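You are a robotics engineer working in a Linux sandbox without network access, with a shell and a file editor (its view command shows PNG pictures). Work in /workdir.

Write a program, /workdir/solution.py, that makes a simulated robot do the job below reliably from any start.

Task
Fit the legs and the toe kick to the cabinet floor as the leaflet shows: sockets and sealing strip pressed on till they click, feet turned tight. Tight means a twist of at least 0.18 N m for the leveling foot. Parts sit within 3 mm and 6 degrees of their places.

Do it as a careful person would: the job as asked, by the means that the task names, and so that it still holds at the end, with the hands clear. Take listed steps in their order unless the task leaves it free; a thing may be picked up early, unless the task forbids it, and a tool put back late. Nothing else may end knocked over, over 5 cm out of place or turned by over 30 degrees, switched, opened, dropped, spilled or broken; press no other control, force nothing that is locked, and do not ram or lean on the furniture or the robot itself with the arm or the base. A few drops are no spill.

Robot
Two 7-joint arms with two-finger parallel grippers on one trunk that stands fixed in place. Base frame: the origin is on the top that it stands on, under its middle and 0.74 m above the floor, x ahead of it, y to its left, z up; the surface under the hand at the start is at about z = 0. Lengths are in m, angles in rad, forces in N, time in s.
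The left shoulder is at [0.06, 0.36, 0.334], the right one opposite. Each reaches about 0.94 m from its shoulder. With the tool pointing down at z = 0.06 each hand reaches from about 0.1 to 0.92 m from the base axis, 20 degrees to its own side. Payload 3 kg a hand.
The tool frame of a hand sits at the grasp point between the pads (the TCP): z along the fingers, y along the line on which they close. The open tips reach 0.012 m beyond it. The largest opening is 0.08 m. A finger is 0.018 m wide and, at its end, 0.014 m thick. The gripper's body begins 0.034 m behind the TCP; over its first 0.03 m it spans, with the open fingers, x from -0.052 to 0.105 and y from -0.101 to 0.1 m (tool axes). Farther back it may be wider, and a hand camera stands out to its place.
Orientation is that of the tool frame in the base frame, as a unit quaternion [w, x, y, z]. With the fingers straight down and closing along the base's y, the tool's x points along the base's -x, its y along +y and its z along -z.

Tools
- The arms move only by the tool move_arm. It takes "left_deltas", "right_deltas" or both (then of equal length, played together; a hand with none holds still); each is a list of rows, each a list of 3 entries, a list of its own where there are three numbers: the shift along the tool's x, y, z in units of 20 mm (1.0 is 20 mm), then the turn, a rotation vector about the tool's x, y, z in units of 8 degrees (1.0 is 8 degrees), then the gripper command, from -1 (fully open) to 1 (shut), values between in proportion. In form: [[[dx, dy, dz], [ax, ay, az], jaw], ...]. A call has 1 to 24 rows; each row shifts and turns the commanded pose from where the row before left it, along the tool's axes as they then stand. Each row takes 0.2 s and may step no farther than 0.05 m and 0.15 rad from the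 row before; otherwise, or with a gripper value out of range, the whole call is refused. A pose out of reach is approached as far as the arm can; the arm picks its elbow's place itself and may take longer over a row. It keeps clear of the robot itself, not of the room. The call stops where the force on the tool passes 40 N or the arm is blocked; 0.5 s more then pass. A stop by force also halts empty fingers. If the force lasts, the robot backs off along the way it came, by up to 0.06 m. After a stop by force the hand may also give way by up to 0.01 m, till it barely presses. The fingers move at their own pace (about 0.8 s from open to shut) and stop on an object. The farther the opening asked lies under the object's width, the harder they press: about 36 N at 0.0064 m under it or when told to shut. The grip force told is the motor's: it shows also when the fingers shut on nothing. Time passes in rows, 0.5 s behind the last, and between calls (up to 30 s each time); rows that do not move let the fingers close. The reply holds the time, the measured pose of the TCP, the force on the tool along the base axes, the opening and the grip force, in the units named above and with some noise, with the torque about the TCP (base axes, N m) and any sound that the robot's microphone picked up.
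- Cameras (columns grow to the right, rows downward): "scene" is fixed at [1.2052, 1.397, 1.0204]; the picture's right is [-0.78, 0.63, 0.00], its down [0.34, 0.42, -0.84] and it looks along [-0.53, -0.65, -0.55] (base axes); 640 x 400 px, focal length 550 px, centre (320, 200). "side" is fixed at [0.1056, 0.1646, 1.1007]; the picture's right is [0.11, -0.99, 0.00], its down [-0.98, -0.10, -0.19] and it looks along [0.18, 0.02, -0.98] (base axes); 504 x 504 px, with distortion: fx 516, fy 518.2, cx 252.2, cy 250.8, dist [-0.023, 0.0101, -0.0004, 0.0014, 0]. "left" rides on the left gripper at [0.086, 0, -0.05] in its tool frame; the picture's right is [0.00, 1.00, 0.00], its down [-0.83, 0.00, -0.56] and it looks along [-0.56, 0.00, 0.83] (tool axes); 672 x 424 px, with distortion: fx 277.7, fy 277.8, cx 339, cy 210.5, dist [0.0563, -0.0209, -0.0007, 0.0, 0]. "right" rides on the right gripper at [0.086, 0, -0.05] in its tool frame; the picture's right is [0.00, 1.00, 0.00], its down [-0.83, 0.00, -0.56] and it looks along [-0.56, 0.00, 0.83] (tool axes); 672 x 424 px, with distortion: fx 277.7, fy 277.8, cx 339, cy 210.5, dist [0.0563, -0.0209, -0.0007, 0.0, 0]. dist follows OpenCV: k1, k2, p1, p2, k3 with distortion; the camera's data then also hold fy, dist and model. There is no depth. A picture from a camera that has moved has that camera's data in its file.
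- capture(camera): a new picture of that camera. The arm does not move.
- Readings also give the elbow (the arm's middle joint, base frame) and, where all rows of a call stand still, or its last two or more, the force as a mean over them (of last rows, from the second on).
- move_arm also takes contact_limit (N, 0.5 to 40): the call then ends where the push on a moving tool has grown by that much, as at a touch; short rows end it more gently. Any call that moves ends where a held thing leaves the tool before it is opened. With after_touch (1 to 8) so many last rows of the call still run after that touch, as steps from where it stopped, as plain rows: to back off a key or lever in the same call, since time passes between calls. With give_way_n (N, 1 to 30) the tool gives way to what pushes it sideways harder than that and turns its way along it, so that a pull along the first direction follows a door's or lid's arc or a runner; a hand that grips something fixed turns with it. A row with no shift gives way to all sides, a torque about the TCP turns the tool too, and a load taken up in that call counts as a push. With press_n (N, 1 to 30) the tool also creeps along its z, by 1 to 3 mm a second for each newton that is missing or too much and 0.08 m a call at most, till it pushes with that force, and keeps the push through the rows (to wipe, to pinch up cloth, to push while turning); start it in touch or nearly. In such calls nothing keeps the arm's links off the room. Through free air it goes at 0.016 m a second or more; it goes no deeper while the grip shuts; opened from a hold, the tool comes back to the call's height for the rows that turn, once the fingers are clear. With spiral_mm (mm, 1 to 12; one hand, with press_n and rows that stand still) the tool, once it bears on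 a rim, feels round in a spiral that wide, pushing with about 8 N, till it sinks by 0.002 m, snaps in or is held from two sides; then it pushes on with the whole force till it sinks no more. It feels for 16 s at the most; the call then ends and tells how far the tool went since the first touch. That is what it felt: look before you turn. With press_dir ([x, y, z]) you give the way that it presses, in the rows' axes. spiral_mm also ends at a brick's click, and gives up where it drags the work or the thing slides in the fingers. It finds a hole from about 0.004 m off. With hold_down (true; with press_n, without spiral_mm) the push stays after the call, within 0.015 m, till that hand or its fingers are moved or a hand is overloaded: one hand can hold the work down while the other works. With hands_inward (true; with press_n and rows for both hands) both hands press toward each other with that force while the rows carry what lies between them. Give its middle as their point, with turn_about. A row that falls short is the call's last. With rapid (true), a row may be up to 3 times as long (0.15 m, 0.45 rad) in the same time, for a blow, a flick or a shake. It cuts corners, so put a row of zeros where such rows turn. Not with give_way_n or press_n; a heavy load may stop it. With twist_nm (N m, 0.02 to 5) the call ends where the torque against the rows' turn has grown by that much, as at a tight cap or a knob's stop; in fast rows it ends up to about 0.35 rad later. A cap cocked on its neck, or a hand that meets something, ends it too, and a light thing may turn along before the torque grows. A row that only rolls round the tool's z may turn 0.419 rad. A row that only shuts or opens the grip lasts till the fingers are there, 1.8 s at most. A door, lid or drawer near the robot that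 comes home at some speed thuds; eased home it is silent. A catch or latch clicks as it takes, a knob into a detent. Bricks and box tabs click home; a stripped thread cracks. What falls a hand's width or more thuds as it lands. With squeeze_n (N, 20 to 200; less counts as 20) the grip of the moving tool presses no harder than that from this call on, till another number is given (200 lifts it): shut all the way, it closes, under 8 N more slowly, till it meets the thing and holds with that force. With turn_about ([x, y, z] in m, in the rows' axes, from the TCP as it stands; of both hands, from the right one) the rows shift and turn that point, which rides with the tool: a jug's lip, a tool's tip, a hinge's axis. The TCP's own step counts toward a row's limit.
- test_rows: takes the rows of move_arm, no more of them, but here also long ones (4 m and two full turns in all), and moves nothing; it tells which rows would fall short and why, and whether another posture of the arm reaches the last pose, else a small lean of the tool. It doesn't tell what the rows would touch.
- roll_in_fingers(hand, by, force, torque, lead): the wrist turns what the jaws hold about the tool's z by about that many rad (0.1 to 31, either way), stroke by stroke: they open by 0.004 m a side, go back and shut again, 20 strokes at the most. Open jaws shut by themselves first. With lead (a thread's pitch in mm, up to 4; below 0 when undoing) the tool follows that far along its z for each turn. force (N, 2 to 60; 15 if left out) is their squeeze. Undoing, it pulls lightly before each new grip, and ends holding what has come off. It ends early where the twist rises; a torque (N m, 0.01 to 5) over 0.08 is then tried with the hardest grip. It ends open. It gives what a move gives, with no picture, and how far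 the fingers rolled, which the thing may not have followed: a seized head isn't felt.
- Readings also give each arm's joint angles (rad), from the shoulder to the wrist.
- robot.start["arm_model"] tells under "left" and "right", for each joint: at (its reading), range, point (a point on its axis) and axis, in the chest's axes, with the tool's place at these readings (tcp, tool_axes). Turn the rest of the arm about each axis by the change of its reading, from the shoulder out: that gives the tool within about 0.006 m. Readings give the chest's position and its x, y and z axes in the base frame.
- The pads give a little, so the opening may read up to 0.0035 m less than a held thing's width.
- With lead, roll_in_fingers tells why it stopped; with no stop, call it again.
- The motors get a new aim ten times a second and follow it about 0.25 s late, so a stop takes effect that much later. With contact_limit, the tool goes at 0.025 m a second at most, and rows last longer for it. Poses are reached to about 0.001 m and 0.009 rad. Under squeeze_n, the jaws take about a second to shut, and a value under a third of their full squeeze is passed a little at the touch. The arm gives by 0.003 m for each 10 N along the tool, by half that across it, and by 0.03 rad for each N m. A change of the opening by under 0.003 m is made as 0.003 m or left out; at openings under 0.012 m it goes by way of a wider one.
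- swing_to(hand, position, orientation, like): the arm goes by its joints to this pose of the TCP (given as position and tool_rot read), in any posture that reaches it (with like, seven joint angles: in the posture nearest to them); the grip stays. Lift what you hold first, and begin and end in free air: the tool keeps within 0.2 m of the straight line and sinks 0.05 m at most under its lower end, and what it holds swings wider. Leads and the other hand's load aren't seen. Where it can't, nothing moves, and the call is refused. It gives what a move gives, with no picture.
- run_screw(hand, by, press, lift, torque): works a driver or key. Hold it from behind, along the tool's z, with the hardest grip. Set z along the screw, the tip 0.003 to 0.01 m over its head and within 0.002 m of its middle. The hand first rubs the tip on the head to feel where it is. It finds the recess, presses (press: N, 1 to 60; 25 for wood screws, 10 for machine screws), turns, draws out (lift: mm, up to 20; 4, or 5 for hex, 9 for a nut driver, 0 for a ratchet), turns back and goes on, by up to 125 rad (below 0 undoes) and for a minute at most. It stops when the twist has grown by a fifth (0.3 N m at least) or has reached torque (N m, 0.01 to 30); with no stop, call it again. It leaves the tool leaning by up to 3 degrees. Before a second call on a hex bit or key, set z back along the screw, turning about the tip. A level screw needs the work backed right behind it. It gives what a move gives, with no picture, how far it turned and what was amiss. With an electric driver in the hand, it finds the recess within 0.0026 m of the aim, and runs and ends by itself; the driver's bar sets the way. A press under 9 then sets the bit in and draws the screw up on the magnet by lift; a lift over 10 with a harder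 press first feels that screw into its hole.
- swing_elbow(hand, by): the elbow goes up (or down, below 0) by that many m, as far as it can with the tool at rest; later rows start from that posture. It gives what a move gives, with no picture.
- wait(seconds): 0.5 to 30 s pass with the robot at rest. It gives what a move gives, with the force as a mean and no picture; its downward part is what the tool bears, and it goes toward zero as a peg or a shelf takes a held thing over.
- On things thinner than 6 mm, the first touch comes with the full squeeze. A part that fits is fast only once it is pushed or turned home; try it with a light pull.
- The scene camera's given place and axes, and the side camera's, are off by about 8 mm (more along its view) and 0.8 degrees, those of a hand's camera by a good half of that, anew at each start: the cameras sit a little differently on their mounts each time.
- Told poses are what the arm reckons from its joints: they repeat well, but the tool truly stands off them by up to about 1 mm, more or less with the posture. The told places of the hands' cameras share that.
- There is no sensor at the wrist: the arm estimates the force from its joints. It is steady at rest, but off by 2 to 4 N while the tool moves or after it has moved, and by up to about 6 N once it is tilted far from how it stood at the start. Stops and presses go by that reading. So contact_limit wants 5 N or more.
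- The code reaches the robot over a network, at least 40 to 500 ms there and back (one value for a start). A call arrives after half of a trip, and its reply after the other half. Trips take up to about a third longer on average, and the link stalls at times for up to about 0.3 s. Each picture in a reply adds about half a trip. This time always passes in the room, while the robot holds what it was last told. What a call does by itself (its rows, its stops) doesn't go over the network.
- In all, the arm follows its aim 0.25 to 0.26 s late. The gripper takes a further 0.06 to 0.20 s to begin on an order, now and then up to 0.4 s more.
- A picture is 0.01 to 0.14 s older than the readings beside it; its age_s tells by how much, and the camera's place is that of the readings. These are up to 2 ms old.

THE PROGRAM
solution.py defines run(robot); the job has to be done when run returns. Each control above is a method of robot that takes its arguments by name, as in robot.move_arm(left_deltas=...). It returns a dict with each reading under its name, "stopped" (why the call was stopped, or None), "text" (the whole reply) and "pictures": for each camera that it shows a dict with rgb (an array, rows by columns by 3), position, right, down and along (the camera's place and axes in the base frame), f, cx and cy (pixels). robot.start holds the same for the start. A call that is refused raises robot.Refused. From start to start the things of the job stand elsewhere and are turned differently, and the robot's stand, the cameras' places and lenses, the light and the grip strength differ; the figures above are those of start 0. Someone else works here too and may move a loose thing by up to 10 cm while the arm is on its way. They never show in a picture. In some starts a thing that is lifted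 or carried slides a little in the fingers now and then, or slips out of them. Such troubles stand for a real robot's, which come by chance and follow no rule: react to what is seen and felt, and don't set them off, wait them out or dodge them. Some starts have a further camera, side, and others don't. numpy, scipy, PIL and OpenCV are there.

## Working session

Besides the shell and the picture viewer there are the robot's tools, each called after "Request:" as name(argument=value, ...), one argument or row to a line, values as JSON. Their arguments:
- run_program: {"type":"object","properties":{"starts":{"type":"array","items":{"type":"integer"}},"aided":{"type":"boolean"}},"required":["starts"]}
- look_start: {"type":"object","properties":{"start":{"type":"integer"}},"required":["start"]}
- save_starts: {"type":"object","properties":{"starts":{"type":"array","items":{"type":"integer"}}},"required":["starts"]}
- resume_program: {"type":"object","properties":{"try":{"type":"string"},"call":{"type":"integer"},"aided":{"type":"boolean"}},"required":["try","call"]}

Start 0 reads:
clock: 0.0
left_position: [0.4284, 0.5512, 0.2677]
left_tool_rot: [0.0, 0.001, 1.0, 0.0]
left_contact_force: [0.0, 0.0, 0.0]
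left_torque: [0.0, 0.0, 0.0]
left_opening: 0.08
left_finger_force: 0.2
left_joint angles: [-0.515, -0.314, 0.037, 2.588, 0.014, 0.867, -0.49]
left_elbow: [0.0449, 0.348, 0.66]
right_position: [0.5583, 0.0968, 0.2966]
right_tool_rot: [0.0, 0.001, 1.0, 0.0]
right_contact_force: [0.0, 0.0, 0.0]
right_torque: [0.0, 0.0, 0.0]
right_opening: 0.08
right_finger_force: 0.0
right_joint angles: [0.681, 0.422, 0.075, 1.58, -0.033, 1.14, 0.763]
right_elbow: [0.2149, -0.2271, 0.5888]
chest position: [0.0001, 0.0, 0.334]
chest axes: [[1.0, 0.0, 0.0], [0.0, 1.0, 0.0], [0.0, 0.0, 1.0]]
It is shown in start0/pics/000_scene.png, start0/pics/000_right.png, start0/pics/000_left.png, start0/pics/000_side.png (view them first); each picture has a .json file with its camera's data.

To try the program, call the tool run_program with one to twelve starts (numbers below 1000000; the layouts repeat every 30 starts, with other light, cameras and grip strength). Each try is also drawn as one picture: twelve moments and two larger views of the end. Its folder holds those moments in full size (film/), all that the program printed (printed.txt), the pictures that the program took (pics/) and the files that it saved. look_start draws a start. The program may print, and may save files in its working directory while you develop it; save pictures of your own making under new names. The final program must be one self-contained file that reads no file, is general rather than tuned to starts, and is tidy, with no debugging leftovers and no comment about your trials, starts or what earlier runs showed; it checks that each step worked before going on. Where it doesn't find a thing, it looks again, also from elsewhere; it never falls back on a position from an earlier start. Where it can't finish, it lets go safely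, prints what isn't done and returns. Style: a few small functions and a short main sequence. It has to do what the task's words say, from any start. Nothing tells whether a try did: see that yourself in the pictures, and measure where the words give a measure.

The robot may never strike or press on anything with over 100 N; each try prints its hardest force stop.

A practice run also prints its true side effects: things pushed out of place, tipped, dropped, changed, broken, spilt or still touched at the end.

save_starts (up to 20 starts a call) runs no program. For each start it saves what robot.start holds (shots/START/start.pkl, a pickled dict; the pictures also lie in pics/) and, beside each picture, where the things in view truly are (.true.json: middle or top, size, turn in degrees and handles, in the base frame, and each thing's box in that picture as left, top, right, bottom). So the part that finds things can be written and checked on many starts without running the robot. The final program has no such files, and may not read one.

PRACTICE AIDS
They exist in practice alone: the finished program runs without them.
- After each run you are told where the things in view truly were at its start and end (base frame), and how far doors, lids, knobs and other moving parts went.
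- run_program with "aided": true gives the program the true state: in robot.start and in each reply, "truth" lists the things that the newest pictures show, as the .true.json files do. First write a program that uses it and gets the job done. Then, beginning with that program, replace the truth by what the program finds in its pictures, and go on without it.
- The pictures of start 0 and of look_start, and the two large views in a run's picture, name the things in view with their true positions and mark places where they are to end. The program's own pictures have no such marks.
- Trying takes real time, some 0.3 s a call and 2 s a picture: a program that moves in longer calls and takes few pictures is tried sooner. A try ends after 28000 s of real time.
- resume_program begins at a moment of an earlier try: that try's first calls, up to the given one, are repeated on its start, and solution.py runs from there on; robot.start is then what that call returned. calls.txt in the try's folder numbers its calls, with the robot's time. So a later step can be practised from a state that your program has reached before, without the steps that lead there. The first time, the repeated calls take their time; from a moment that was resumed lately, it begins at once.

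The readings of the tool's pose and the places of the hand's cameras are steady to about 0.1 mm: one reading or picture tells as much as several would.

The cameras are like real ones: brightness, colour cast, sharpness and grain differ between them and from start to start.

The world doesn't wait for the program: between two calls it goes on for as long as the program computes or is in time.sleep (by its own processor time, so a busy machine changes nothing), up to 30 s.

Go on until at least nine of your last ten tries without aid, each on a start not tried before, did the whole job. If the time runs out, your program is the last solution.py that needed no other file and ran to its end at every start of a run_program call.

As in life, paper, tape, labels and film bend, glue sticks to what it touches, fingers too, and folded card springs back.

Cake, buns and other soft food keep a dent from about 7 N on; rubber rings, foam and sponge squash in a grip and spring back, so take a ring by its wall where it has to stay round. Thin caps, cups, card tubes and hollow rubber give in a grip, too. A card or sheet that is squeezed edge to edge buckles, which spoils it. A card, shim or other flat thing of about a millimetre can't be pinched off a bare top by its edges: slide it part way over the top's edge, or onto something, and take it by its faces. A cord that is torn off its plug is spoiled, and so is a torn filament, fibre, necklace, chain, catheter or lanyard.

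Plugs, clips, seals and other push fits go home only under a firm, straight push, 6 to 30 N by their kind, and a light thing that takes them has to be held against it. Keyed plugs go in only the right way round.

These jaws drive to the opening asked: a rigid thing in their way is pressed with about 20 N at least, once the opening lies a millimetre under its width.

```bash
cd /workdir; ls -laR . | head -60; cat start0/pics/*.json; nproc; free -g; python3 -V
```

```text
.:
total 16
drwxr-xr-x  4 agent agent 4096 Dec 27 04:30 .
drwxr-xr-x 22 root  root  4096 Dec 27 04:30 ..
drwxr-xr-x  2 agent agent 4096 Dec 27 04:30 pics
drwxr-xr-x  3 agent agent 4096 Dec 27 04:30 start0

./pics:
total 8
drwxr-xr-x 2 agent agent 4096 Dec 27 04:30 .
drwxr-xr-x 4 agent agent 4096 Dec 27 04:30 ..

./start0:
total 12
drwxr-xr-x 3 agent agent 4096 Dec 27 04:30 .
drwxr-xr-x 4 agent agent 4096 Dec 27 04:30 ..
drwxr-xr-x 2 agent agent 4096 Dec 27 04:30 pics

./start0/pics:
total 1644
drwxr-xr-x 2 agent agent   4096 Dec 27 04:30 .
drwxr-xr-x 3 agent agent   4096 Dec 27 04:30 ..
-rw-r--r-- 1 agent agent    267 Jan  1  1970 000_left.json
-rw-r--r-- 1 agent agent 354368 Jan  1  1970 000_left.png
-rw-r--r-- 1 agent agent    271 Jan  1  1970 000_right.json
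-rw-r--r-- 1 agent agent 369213 Jan  1  1970 000_right.png
-rw-r--r-- 1 agent agent    195 Jan  1  1970 000_scene.json
-rw-r--r-- 1 agent agent 500828 Jan  1  1970 000_scene.png
-rw-r--r-- 1 agent agent    276 Jan  1  1970 000_side.json
-rw-r--r-- 1 agent agent 423271 Jan  1  1970 000_side.png
{"position": [0.3429, 0.5505, 0.3177], "right": [0.0023, 1.0, 0.003], "down": [0.827, -0.0036, 0.5622], "along": [0.5622, 0.0012, -0.827], "f": 277.7, "cx": 339.0, "cy": 210.5, "fy": 277.8, "dist": [0.0563, -0.0209, -0.0007, 0.0, 0], "model": "radial", "age_s": 0.03}{"position": [0.4727, 0.0972, 0.3471], "right": [0.0022, 1.0, 0.0032], "down": [0.8265, -0.0036, 0.5629], "along": [0.5629, 0.0015, -0.8265], "f": 277.7, "cx": 339.0, "cy": 210.5, "fy": 277.8, "dist": [0.0563, -0.0209, -0.0007, 0.0, 0], "model": "radial", "age_s": 0.051}{"position": [1.2052, 1.397, 1.0204], "right": [-0.7772, 0.6293, 0.0], "down": [0.343, 0.4236, -0.8384], "along": [-0.5276, -0.6516, -0.5451], "f": 549.5, "cx": 320.0, "cy": 200.0, "age_s": 0.04}{"position": [0.1056, 0.1646, 1.1007], "right": [0.1063, -0.9943, 0.0], "down": [-0.9771, -0.1045, -0.1853], "along": [0.1842, 0.0197, -0.9827], "f": 516.0, "cx": 252.2, "cy": 250.8, "fy": 518.2, "dist": [-0.023, 0.0101, -0.0004, 0.0014, 0], "model": "radial", "age_s": 0.029}2
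               total        used        free      shared  buff/cache   available
Mem:               3           0           3           0           0           3
Swap:              0           0           0
Python 3.13.15
```

View /workdir/start0/pics/000_scene.png

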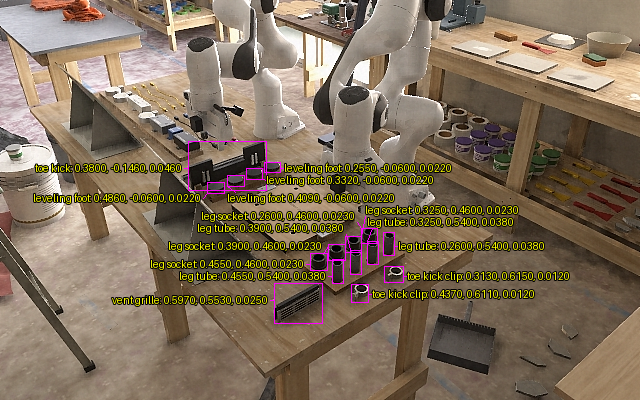

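View /workdir/start0/pics/000_right.png

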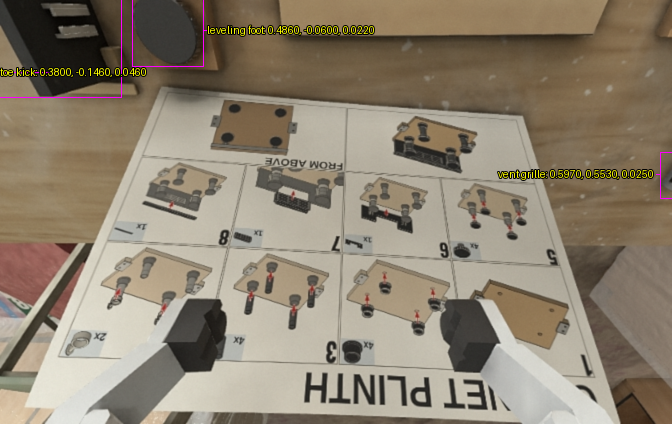

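View /workdir/start0/pics/000_left.png

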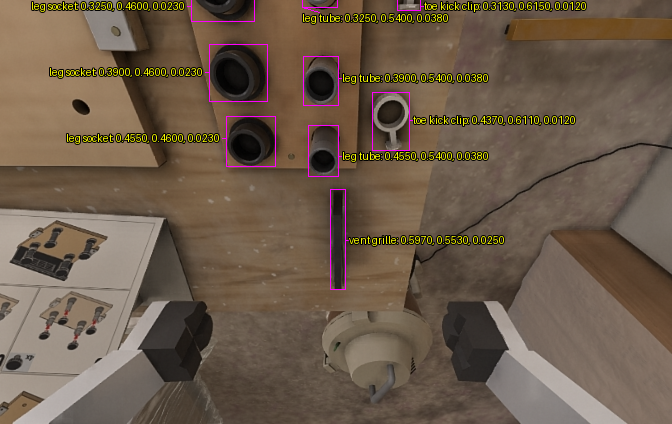

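View /workdir/start0/pics/000_side.png

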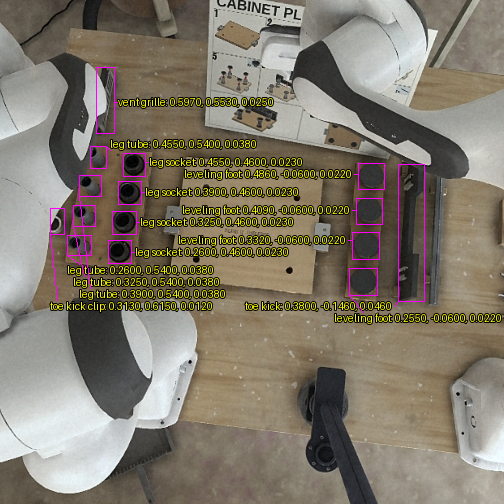

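Request:
save_starts(
  starts=[0,1,2,3,4,5,6,7,8,9],
)

```text
shots/0: start.pkl, pics/000_scene.true.json, pics/000_right.true.json, pics/000_left.true.json, pics/000_side.true.json
shots/1: start.pkl, pics/000_scene.true.json, pics/000_right.true.json, pics/000_left.true.json, pics/000_side.true.json
shots/2: start.pkl, pics/000_scene.true.json, pics/000_right.true.json, pics/000_left.true.json, pics/000_side.true.json
shots/3: start.pkl, pics/000_scene.true.json, pics/000_right.true.json, pics/000_left.true.json, pics/000_side.true.json
shots/4: start.pkl, pics/000_scene.true.json, pics/000_right.true.json, pics/000_left.true.json, pics/000_side.true.json
shots/5: start.pkl, pics/000_scene.true.json, pics/000_right.true.json, pics/000_left.true.json, pics/000_side.true.json
shots/6: start.pkl, pics/000_scene.true.json, pics/000_right.true.json, pics/000_left.true.json, pics/000_side.true.json
shots/7: start.pkl, pics/000_scene.true.json, pics/000_right.true.json, pics/000_left.true.json, pics/000_side.true.json
shots/8: start.pkl, pics/000_scene.true.json, pics/000_right.true.json, pics/000_left.true.json, pics/000_side.true.json
shots/9: start.pkl, pics/000_scene.true.json, pics/000_right.true.json, pics/000_left.true.json, pics/000_side.true.json
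```

```bash
cd /workdir; ls -R shots/0; for f in shots/0/pics/*.true.json; do echo $f; cat $f; echo; done; python3 -c "
import pickle
s=pickle.load(open('shots/0/start.pkl','rb'))
for k,v in s.items():
    if k=='pictures':
        for c,p in v.items(): print(c,{a:(b.shape if a=='rgb' else b) for a,b in p.items()})
    else: print(k,v)
"
```

```text
shots/0:
pics
start.pkl

shots/0/pics:
000_left.json
000_left.png
000_left.true.json
000_right.json
000_right.png
000_right.true.json
000_scene.json
000_scene.png
000_scene.true.json
000_side.json
000_side.png
000_side.true.json
shots/0/pics/000_left.true.json
{"time_s": 0.0, "things": [{"name": "leg tube", "centre": [0.26, 0.54, 0.038], "size": [0.028, 0.028, 0.075], "yaw": 0.0, "tilt": 0, "foot_top_z": [0.0, 0.075]}, {"name": "leg tube", "centre": [0.325, 0.54, 0.038], "size": [0.028, 0.028, 0.075], "yaw": 0.0, "tilt": 0, "foot_top_z": [0.0, 0.075], "box": [302, -5, 337, 7]}, {"name": "leg tube", "centre": [0.39, 0.54, 0.038], "size": [0.028, 0.028, 0.075], "yaw": 0.0, "tilt": 0, "foot_top_z": [0.0, 0.075], "box": [303, 56, 338, 105]}, {"name": "leg tube", "centre": [0.455, 0.54, 0.038], "size": [0.028, 0.028, 0.075], "yaw": 0.0, "tilt": 0, "foot_top_z": [0.0, 0.075], "box": [308, 125, 338, 176]}, {"name": "toe kick clip", "centre": [0.313, 0.615, 0.012], "size": [0.037, 0.056, 0.023], "yaw": -90.0, "tilt": 0, "foot_top_z": [0.0, 0.023], "box": [397, -5, 420, 10]}, {"name": "toe kick clip", "centre": [0.437, 0.611, 0.012], "size": [0.037, 0.056, 0.023], "yaw": -78.0, "tilt": 0, "foot_top_z": [0.0, 0.023], "box": [372, 92, 409, 150]}, {"name": "toe kick", "centre": [0.38, -0.146, 0.046], "size": [0.305, 0.02, 0.092], "yaw": -180.0, "tilt": 0, "foot_top_z": [0.0, 0.092]}, {"name": "vent grille", "centre": [0.597, 0.553, 0.025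], "size": [0.14, 0.017, 0.051], "yaw": 0.0, "tilt": 0, "foot_top_z": [0.0, 0.051], "box": [330, 189, 345, 289]}, {"name": "leg socket", "centre": [0.26, 0.46, 0.023], "size": [0.048, 0.048, 0.039], "yaw": 0.0, "tilt": 0, "foot_top_z": [0.003, 0.042]}, {"name": "leveling foot", "centre": [0.255, -0.06, 0.022], "size": [0.054, 0.054, 0.037], "yaw": 0.0, "tilt": 0, "foot_top_z": [0.003, 0.04]}, {"name": "leg socket", "centre": [0.325, 0.46, 0.023], "size": [0.048, 0.048, 0.039], "yaw": 0.0, "tilt": 0, "foot_top_z": [0.003, 0.042], "box": [191, -6, 254, 21]}, {"name": "leveling foot", "centre": [0.332, -0.06, 0.022], "size": [0.054, 0.054, 0.037], "yaw": 0.0, "tilt": 0, "foot_top_z": [0.003, 0.04]}, {"name": "leg socket", "centre": [0.39, 0.46, 0.023], "size": [0.048, 0.048, 0.039], "yaw": 0.0, "tilt": 0, "foot_top_z": [0.003, 0.042], "box": [209, 44, 267, 101]}, {"name": "leveling foot", "centre": [0.409, -0.06, 0.022], "size": [0.054, 0.054, 0.037], "yaw": 0.0, "tilt": 0, "foot_top_z": [0.003, 0.04]}, {"name": "leg socket", "centre": [0.455, 0.46, 0.023], "size": [0.048, 0.048, 0.039], "yaw": 0.0, "tilt": 0, "foot_top_z": [0.003, 0.042], "box": [226, 116, 275, 166]}, {"name": "leveling foot", "centre": [0.486, -0.06, 0.022], "size": [0.054, 0.054, 0.037], "yaw": 0.0, "tilt": 0, "foot_top_z": [0.003, 0.04]}]}
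shots/0/pics/000_right.true.json
{"time_s": 0.0, "things": [{"name": "leg tube", "centre": [0.26, 0.54, 0.038], "size": [0.028, 0.028, 0.075], "yaw": 0.0, "tilt": 0, "foot_top_z": [0.0, 0.075]}, {"name": "leg tube", "centre": [0.325, 0.54, 0.038], "size": [0.028, 0.028, 0.075], "yaw": 0.0, "tilt": 0, "foot_top_z": [0.0, 0.075]}, {"name": "leg tube", "centre": [0.39, 0.54, 0.038], "size": [0.028, 0.028, 0.075], "yaw": 0.0, "tilt": 0, "foot_top_z": [0.0, 0.075]}, {"name": "leg tube", "centre": [0.455, 0.54, 0.038], "size": [0.028, 0.028, 0.075], "yaw": 0.0, "tilt": 0, "foot_top_z": [0.0, 0.075]}, {"name": "toe kick clip", "centre": [0.313, 0.615, 0.012], "size": [0.037, 0.056, 0.023], "yaw": -90.0, "tilt": 0, "foot_top_z": [0.0, 0.023]}, {"name": "toe kick clip", "centre": [0.437, 0.611, 0.012], "size": [0.037, 0.056, 0.023], "yaw": -78.0, "tilt": 0, "foot_top_z": [0.0, 0.023]}, {"name": "toe kick", "centre": [0.38, -0.146, 0.046], "size": [0.305, 0.02, 0.092], "yaw": -180.0, "tilt": 0, "foot_top_z": [0.0, 0.092], "box": [-7, -7, 121, 97]}, {"name": "vent grille", "centre": [0.597, 0.553, 0.025], "size": [0.14, 0.017, 0.051], "yaw": 0.0, "tilt": 0, "foot_top_z": [0.0, 0.051], "box": [660, 152, 685, 198]}, {"name": "leg socket", "centre": [0.26, 0.46, 0.023], "size": [0.048, 0.048, 0.039], "yaw": 0.0, "tilt": 0, "foot_top_z": [0.003, 0.042]}, {"name": "leveling foot", "centre": [0.255, -0.06, 0.022], "size": [0.054, 0.054, 0.037], "yaw": 0.0, "tilt": 0, "foot_top_z": [0.003, 0.04]}, {"name": "leg socket", "centre": [0.325, 0.46, 0.023], "size": [0.048, 0.048, 0.039], "yaw": 0.0, "tilt": 0, "foot_top_z": [0.003, 0.042]}, {"name": "leveling foot", "centre": [0.332, -0.06, 0.022], "size": [0.054, 0.054, 0.037], "yaw": 0.0, "tilt": 0, "foot_top_z": [0.003, 0.04]}, {"name": "leg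 socket", "centre": [0.39, 0.46, 0.023], "size": [0.048, 0.048, 0.039], "yaw": 0.0, "tilt": 0, "foot_top_z": [0.003, 0.042]}, {"name": "leveling foot", "centre": [0.409, -0.06, 0.022], "size": [0.054, 0.054, 0.037], "yaw": 0.0, "tilt": 0, "foot_top_z": [0.003, 0.04]}, {"name": "leg socket", "centre": [0.455, 0.46, 0.023], "size": [0.048, 0.048, 0.039], "yaw": 0.0, "tilt": 0, "foot_top_z": [0.003, 0.042]}, {"name": "leveling foot", "centre": [0.486, -0.06, 0.022], "size": [0.054, 0.054, 0.037], "yaw": 0.0, "tilt": 0, "foot_top_z": [0.003, 0.04], "box": [132, -7, 203, 66]}]}
shots/0/pics/000_scene.true.json
{"time_s": 0.0, "things": [{"name": "leg tube", "centre": [0.26, 0.54, 0.038], "size": [0.028, 0.028, 0.075], "yaw": 0.0, "tilt": 0, "foot_top_z": [0.0, 0.075], "box": [383, 232, 394, 255]}, {"name": "leg tube", "centre": [0.325, 0.54, 0.038], "size": [0.028, 0.028, 0.075], "yaw": 0.0, "tilt": 0, "foot_top_z": [0.0, 0.075], "box": [367, 241, 378, 264]}, {"name": "leg tube", "centre": [0.39, 0.54, 0.038], "size": [0.028, 0.028, 0.075], "yaw": 0.0, "tilt": 0, "foot_top_z": [0.0, 0.075], "box": [350, 250, 361, 274]}, {"name": "leg tube", "centre": [0.455, 0.54, 0.038], "size": [0.028, 0.028, 0.075], "yaw": 0.0, "tilt": 0, "foot_top_z": [0.0, 0.075], "box": [332, 259, 343, 283]}, {"name": "toe kick clip", "centre": [0.313, 0.615, 0.012], "size": [0.037, 0.056, 0.023], "yaw": -90.0, "tilt": 0, "foot_top_z": [0.0, 0.023], "box": [384, 266, 403, 282]}, {"name": "toe kick clip", "centre": [0.437, 0.611, 0.012], "size": [0.037, 0.056, 0.023], "yaw": -78.0, "tilt": 0, "foot_top_z": [0.0, 0.023], "box": [351, 284, 368, 302]}, {"name": "toe kick", "centre": [0.38, -0.146, 0.046], "size": [0.305, 0.02, 0.092], "yaw": -180.0, "tilt": 0, "foot_top_z": [0.0, 0.092], "box": [188, 141, 266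, 190]}, {"name": "vent grille", "centre": [0.597, 0.553, 0.025], "size": [0.14, 0.017, 0.051], "yaw": 0.0, "tilt": 0, "foot_top_z": [0.0, 0.051], "box": [274, 283, 322, 323]}, {"name": "leg socket", "centre": [0.26, 0.46, 0.023], "size": [0.048, 0.048, 0.039], "yaw": 0.0, "tilt": 0, "foot_top_z": [0.003, 0.042], "box": [361, 228, 377, 243]}, {"name": "leveling foot", "centre": [0.255, -0.06, 0.022], "size": [0.054, 0.054, 0.037], "yaw": 0.0, "tilt": 0, "foot_top_z": [0.003, 0.04], "box": [264, 162, 280, 172]}, {"name": "leg socket", "centre": [0.325, 0.46, 0.023], "size": [0.048, 0.048, 0.039], "yaw": 0.0, "tilt": 0, "foot_top_z": [0.003, 0.042], "box": [345, 236, 361, 252]}, {"name": "leveling foot", "centre": [0.332, -0.06, 0.022], "size": [0.054, 0.054, 0.037], "yaw": 0.0, "tilt": 0, "foot_top_z": [0.003, 0.04], "box": [246, 168, 262, 179]}, {"name": "leg socket", "centre": [0.39, 0.46, 0.023], "size": [0.048, 0.048, 0.039], "yaw": 0.0, "tilt": 0, "foot_top_z": [0.003, 0.042], "box": [328, 244, 345, 260]}, {"name": "leveling foot", "centre": [0.409, -0.06, 0.022], "size": [0.054, 0.054, 0.037], "yaw": 0.0, "tilt": 0, "foot_top_z": [0.003, 0.04], "box": [227, 175, 244, 186]}, {"name": "leg socket", "centre": [0.455, 0.46, 0.023], "size": [0.048, 0.048, 0.039], "yaw": 0.0, "tilt": 0, "foot_top_z": [0.003, 0.042], "box": [310, 253, 327, 270]}, {"name": "leveling foot", "centre": [0.486, -0.06, 0.022], "size": [0.054, 0.054, 0.037], "yaw": 0.0, "tilt": 0, "foot_top_z": [0.003, 0.04], "box": [207, 182, 224, 193]}]}
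shots/0/pics/000_side.true.json
{"time_s": 0.0, "things": [{"name": "leg tube", "centre": [0.26, 0.54, 0.038], "size": [0.028, 0.028, 0.075], "yaw": 0.0, "tilt": 0, "foot_top_z": [0.0, 0.075], "box": [67, 235, 91, 255]}, {"name": "leg tube", "centre": [0.325, 0.54, 0.038], "size": [0.028, 0.028, 0.075], "yaw": 0.0, "tilt": 0, "foot_top_z": [0.0, 0.075], "box": [73, 205, 95, 226]}, {"name": "leg tube", "centre": [0.39, 0.54, 0.038], "size": [0.028, 0.028, 0.075], "yaw": 0.0, "tilt": 0, "foot_top_z": [0.0, 0.075], "box": [79, 175, 101, 196]}, {"name": "leg tube", "centre": [0.455, 0.54, 0.038], "size": [0.028, 0.028, 0.075], "yaw": 0.0, "tilt": 0, "foot_top_z": [0.0, 0.075], "box": [90, 146, 106, 168]}, {"name": "toe kick clip", "centre": [0.313, 0.615, 0.012], "size": [0.037, 0.056, 0.023], "yaw": -90.0, "tilt": 0, "foot_top_z": [0.0, 0.023], "box": [50, 208, 64, 234]}, {"name": "toe kick clip", "centre": [0.437, 0.611, 0.012], "size": [0.037, 0.056, 0.023], "yaw": -78.0, "tilt": 0, "foot_top_z": [0.0, 0.023]}, {"name": "toe kick", "centre": [0.38, -0.146, 0.046], "size": [0.305, 0.02, 0.092], "yaw": -180.0, "tilt": 0, "foot_top_z": [0.0, 0.092], "box": [398, 164, 424, 301]}, {"name": "vent grille", "centre": [0.597, 0.553, 0.025], "size": [0.14, 0.017, 0.051], "yaw": 0.0, "tilt": 0, "foot_top_z": [0.0, 0.051], "box": [96, 67, 114, 133]}, {"name": "leg socket", "centre": [0.26, 0.46, 0.023], "size": [0.048, 0.048, 0.039], "yaw": 0.0, "tilt": 0, "foot_top_z": [0.003, 0.042], "box": [108, 240, 131, 263]}, {"name": "leveling foot", "centre": [0.255, -0.06, 0.022], "size": [0.054, 0.054, 0.037], "yaw": 0.0, "tilt": 0, "foot_top_z": [0.003, 0.04], "box": [349, 268, 377, 295]}, {"name": "leg socket", "centre": [0.325, 0.46, 0.023], "size": [0.048, 0.048, 0.039], "yaw": 0.0, "tilt":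 0, "foot_top_z": [0.003, 0.042], "box": [112, 211, 136, 234]}, {"name": "leveling foot", "centre": [0.332, -0.06, 0.022], "size": [0.054, 0.054, 0.037], "yaw": 0.0, "tilt": 0, "foot_top_z": [0.003, 0.04], "box": [352, 232, 379, 259]}, {"name": "leg socket", "centre": [0.39, 0.46, 0.023], "size": [0.048, 0.048, 0.039], "yaw": 0.0, "tilt": 0, "foot_top_z": [0.003, 0.042], "box": [118, 181, 141, 204]}, {"name": "leveling foot", "centre": [0.409, -0.06, 0.022], "size": [0.054, 0.054, 0.037], "yaw": 0.0, "tilt": 0, "foot_top_z": [0.003, 0.04], "box": [356, 198, 382, 224]}, {"name": "leg socket", "centre": [0.455, 0.46, 0.023], "size": [0.048, 0.048, 0.039], "yaw": 0.0, "tilt": 0, "foot_top_z": [0.003, 0.042], "box": [123, 153, 145, 176]}, {"name": "leveling foot", "centre": [0.486, -0.06, 0.022], "size": [0.054, 0.054, 0.037], "yaw": 0.0, "tilt": 0, "foot_top_z": [0.003, 0.04], "box": [358, 163, 384, 189]}]}
stopped None
text clock: 0.0
left_position: [0.4284, 0.5512, 0.2677]
left_tool_rot: [0.0, 0.001, 1.0, 0.0]
left_contact_force: [0.0, 0.0, 0.0]
left_torque: [0.0, 0.0, 0.0]
left_opening: 0.08
left_finger_force: 0.2
left_joint angles: [-0.515, -0.314, 0.037, 2.588, 0.014, 0.867, -0.49]
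left_elbow: [0.0449, 0.348, 0.66]
right_position: [0.5583, 0.0968, 0.2966]
right_tool_rot: [0.0, 0.001, 1.0, 0.0]
right_contact_force: [0.0, 0.0, 0.0]
right_torque: [0.0, 0.0, 0.0]
right_opening: 0.08
right_finger_force: 0.0
right_joint angles: [0.681, 0.422, 0.075, 1.58, -0.033, 1.14, 0.763]
right_elbow: [0.2149, -0.2271, 0.5888]
chest position: [0.0001, 0.0, 0.334]
chest axes: [[1.0, 0.0, 0.0], [0.0, 1.0, 0.0], [0.0, 0.0, 1.0]]
clock 0.0
left_position [0.4284, 0.5512, 0.2677]
left_tool_rot [0.0, 0.001, 1.0, 0.0]
left_contact_force [0.0, 0.0, 0.0]
left_torque [0.0, 0.0, 0.0]
left_opening 0.08
left_finger_force 0.2
left_joint angles [-0.515, -0.314, 0.037, 2.588, 0.014, 0.867, -0.49]
left_elbow [0.0449, 0.348, 0.66]
right_position [0.5583, 0.0968, 0.2966]
right_tool_rot [0.0, 0.001, 1.0, 0.0]
right_contact_force [0.0, 0.0, 0.0]
right_torque [0.0, 0.0, 0.0]
right_opening 0.08
right_finger_force 0.0
right_joint angles [0.681, 0.422, 0.075, 1.58, -0.033, 1.14, 0.763]
right_elbow [0.2149, -0.2271, 0.5888]
chest position [0.0001, 0.0, 0.334]
chest axes [[1.0, 0.0, 0.0], [0.0, 1.0, 0.0], [0.0, 0.0, 1.0]]
scene {'position': array([1.2052, 1.397 , 1.0204]), 'right': array([-0.7772,  0.6293,  0.    ]), 'down': array([ 0.343 ,  0.4236, -0.8384]), 'along': array([-0.5276, -0.6516, -0.5451]), 'f': 549.5, 'cx': 320.0, 'cy': 200.0, 'age_s': 0.04, 'rgb': (400, 640, 3)}
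right {'position': array([0.4727, 0.0972, 0.3471]), 'right': array([0.0022, 1.    , 0.0032]), 'down': array([ 0.8265, -0.0036,  0.5629]), 'along': array([ 0.5629,  0.0015, -0.8265]), 'f': 277.7, 'cx': 339.0, 'cy': 210.5, 'fy': 277.8, 'dist': array([ 0.0563, -0.0209, -0.0007,  0.    ,  0.    ]), 'model': 'radial', 'age_s': 0.051, 'rgb': (424, 672, 3)}
left {'position': array([0.3429, 0.5505, 0.3177]), 'right': array([0.0023, 1.    , 0.003 ]), 'down': array([ 0.827 , -0.0036,  0.5622]), 'along': array([ 0.5622,  0.0012, -0.827 ]), 'f': 277.7, 'cx': 339.0, 'cy': 210.5, 'fy': 277.8, 'dist': array([ 0.0563, -0.0209, -0.0007,  0.    ,  0.    ]), 'model': 'radial', 'age_s': 0.03, 'rgb': (424, 672, 3)}
side {'position': array([0.1056, 0.1646, 1.1007]), 'right': array([ 0.1063, -0.9943,  0.    ]), 'down': array([-0.9771, -0.1045, -0.1853]), 'along': array([ 0.1842,  0.0197, -0.9827]), 'f': 516.0, 'cx': 252.2, 'cy': 250.8, 'fy': 518.2, 'dist': array([-0.023 ,  0.0101, -0.0004,  0.0014,  0.    ]), 'model': 'radial', 'age_s': 0.029, 'rgb': (504, 504, 3)}
arm_model {'left': {'at': [-0.51487, -0.31451, 0.0363, 2.58797, 0.01414, 0.86813, -0.49079], 'range': [[-2.86234, 2.86234], [-1.72788, 1.72788], [-2.86234, 2.86234], [0.10472, 3.03687], [-2.86234, 2.86234], [-0.57596, 3.12414], [-3.64774, 2.07694]], 'point': [[0.06, 0.36, 0.0], [0.06, 0.36, 0.0], [-0.0251, 0.3119, 0.3005], [0.0446, 0.3479, 0.326], [0.3508, 0.5098, 0.1408], [0.3508, 0.5098, 0.1408], [0.4284, 0.5512, 0.0338]], 'axis': [[0.0, 0.0, -1.0], [-0.4925, 0.8703, 0.0], [0.2692, 0.1523, -0.951], [-0.4622, 0.8867, 0.0112], [-0.6733, -0.3591, 0.6463], [-0.4702, 0.8825, 0.0005], [0.0003, -0.0004, 1.0]], 'slides': [False, False, False, False, False, False, False], 'tcp': [0.4284, 0.5512, -0.0662], 'tool_axes': [[-1.0, 0.0013, 0.0003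], [0.0013, 1.0, 0.0004], [-0.0003, 0.0004, -1.0]]}, 'right': {'at': [0.67998, 0.42237, 0.07435, 1.5797, -0.03316, 1.1404, 0.76253], 'range': [[-2.86234, 2.86234], [-1.72788, 1.72788], [-2.86234, 2.86234], [0.10472, 3.03687], [-2.86234, 2.86234], [-0.57596, 3.12414], [-3.64774, 2.07694]], 'point': [[0.06, -0.36, 0.0], [0.06, -0.36, 0.0], [0.1607, -0.2786, 0.2883], [0.2152, -0.2266, 0.2545], [0.4946, 0.036, 0.1694], [0.4946, 0.036, 0.1694], [0.5583, 0.0968, 0.0625]], 'axis': [[0.0, 0.0, 1.0], [-0.6288, 0.7776, 0.0], [0.3187, 0.2578, 0.9121], [-0.6797, 0.7329, 0.0304], [0.6578, 0.6274, -0.4168], [-0.6901, 0.7237, 0.0002], [0.0002, 0.0005, -1.0]], 'slides': [False, False, False, False, False, False, False], 'tcp': [0.5583, 0.0969, -0.0375], 'tool_axes': [[-1.0, 0.001, -0.0002], [0.001, 1.0, 0.0005], [0.0002, 0.0005, -1.0]]}}
```

```bash
cd /workdir; python3 -c "
from PIL import Image
import os
for c in ['scene','side','left','right']:
    ims=[Image.open(f'shots/{i}/pics/000_{c}.png') for i in range(10) if os.path.exists(f'shots/{i}/pics/000_{c}.png')]
    print(c,len(ims),[im.size for im in ims])
    w,h=ims[0].size
    M=Image.new('RGB',(w*3,h*3))
    for k,im in enumerate(ims[:9]): M.paste(im,(w*(k%3),h*(k//3)))
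    M.save(f'/tmp/m_{c}.png')
im=Image.open('shots/0/pics/000_right.png').rotate(180); im.resize((im.width*3,im.height*3),Image.LANCZOS).save('/tmp/leaf.png')
"
```

```text
scene 10 [(640, 400), (640, 400), (640, 400), (640, 400), (640, 400), (640, 400), (640, 400), (640, 400), (640, 400), (640, 400)]
side 10 [(504, 504), (504, 504), (504, 504), (504, 504), (504, 504), (504, 504), (504, 504), (504, 504), (504, 504), (504, 504)]
left 10 [(672, 424), (672, 424), (672, 424), (672, 424), (672, 424), (672, 424), (672, 424), (672, 424), (672, 424), (672, 424)]
right 10 [(672, 424), (672, 424), (672, 424), (672, 424), (672, 424), (672, 424), (672, 424), (672, 424), (672, 424), (672, 424)]
```

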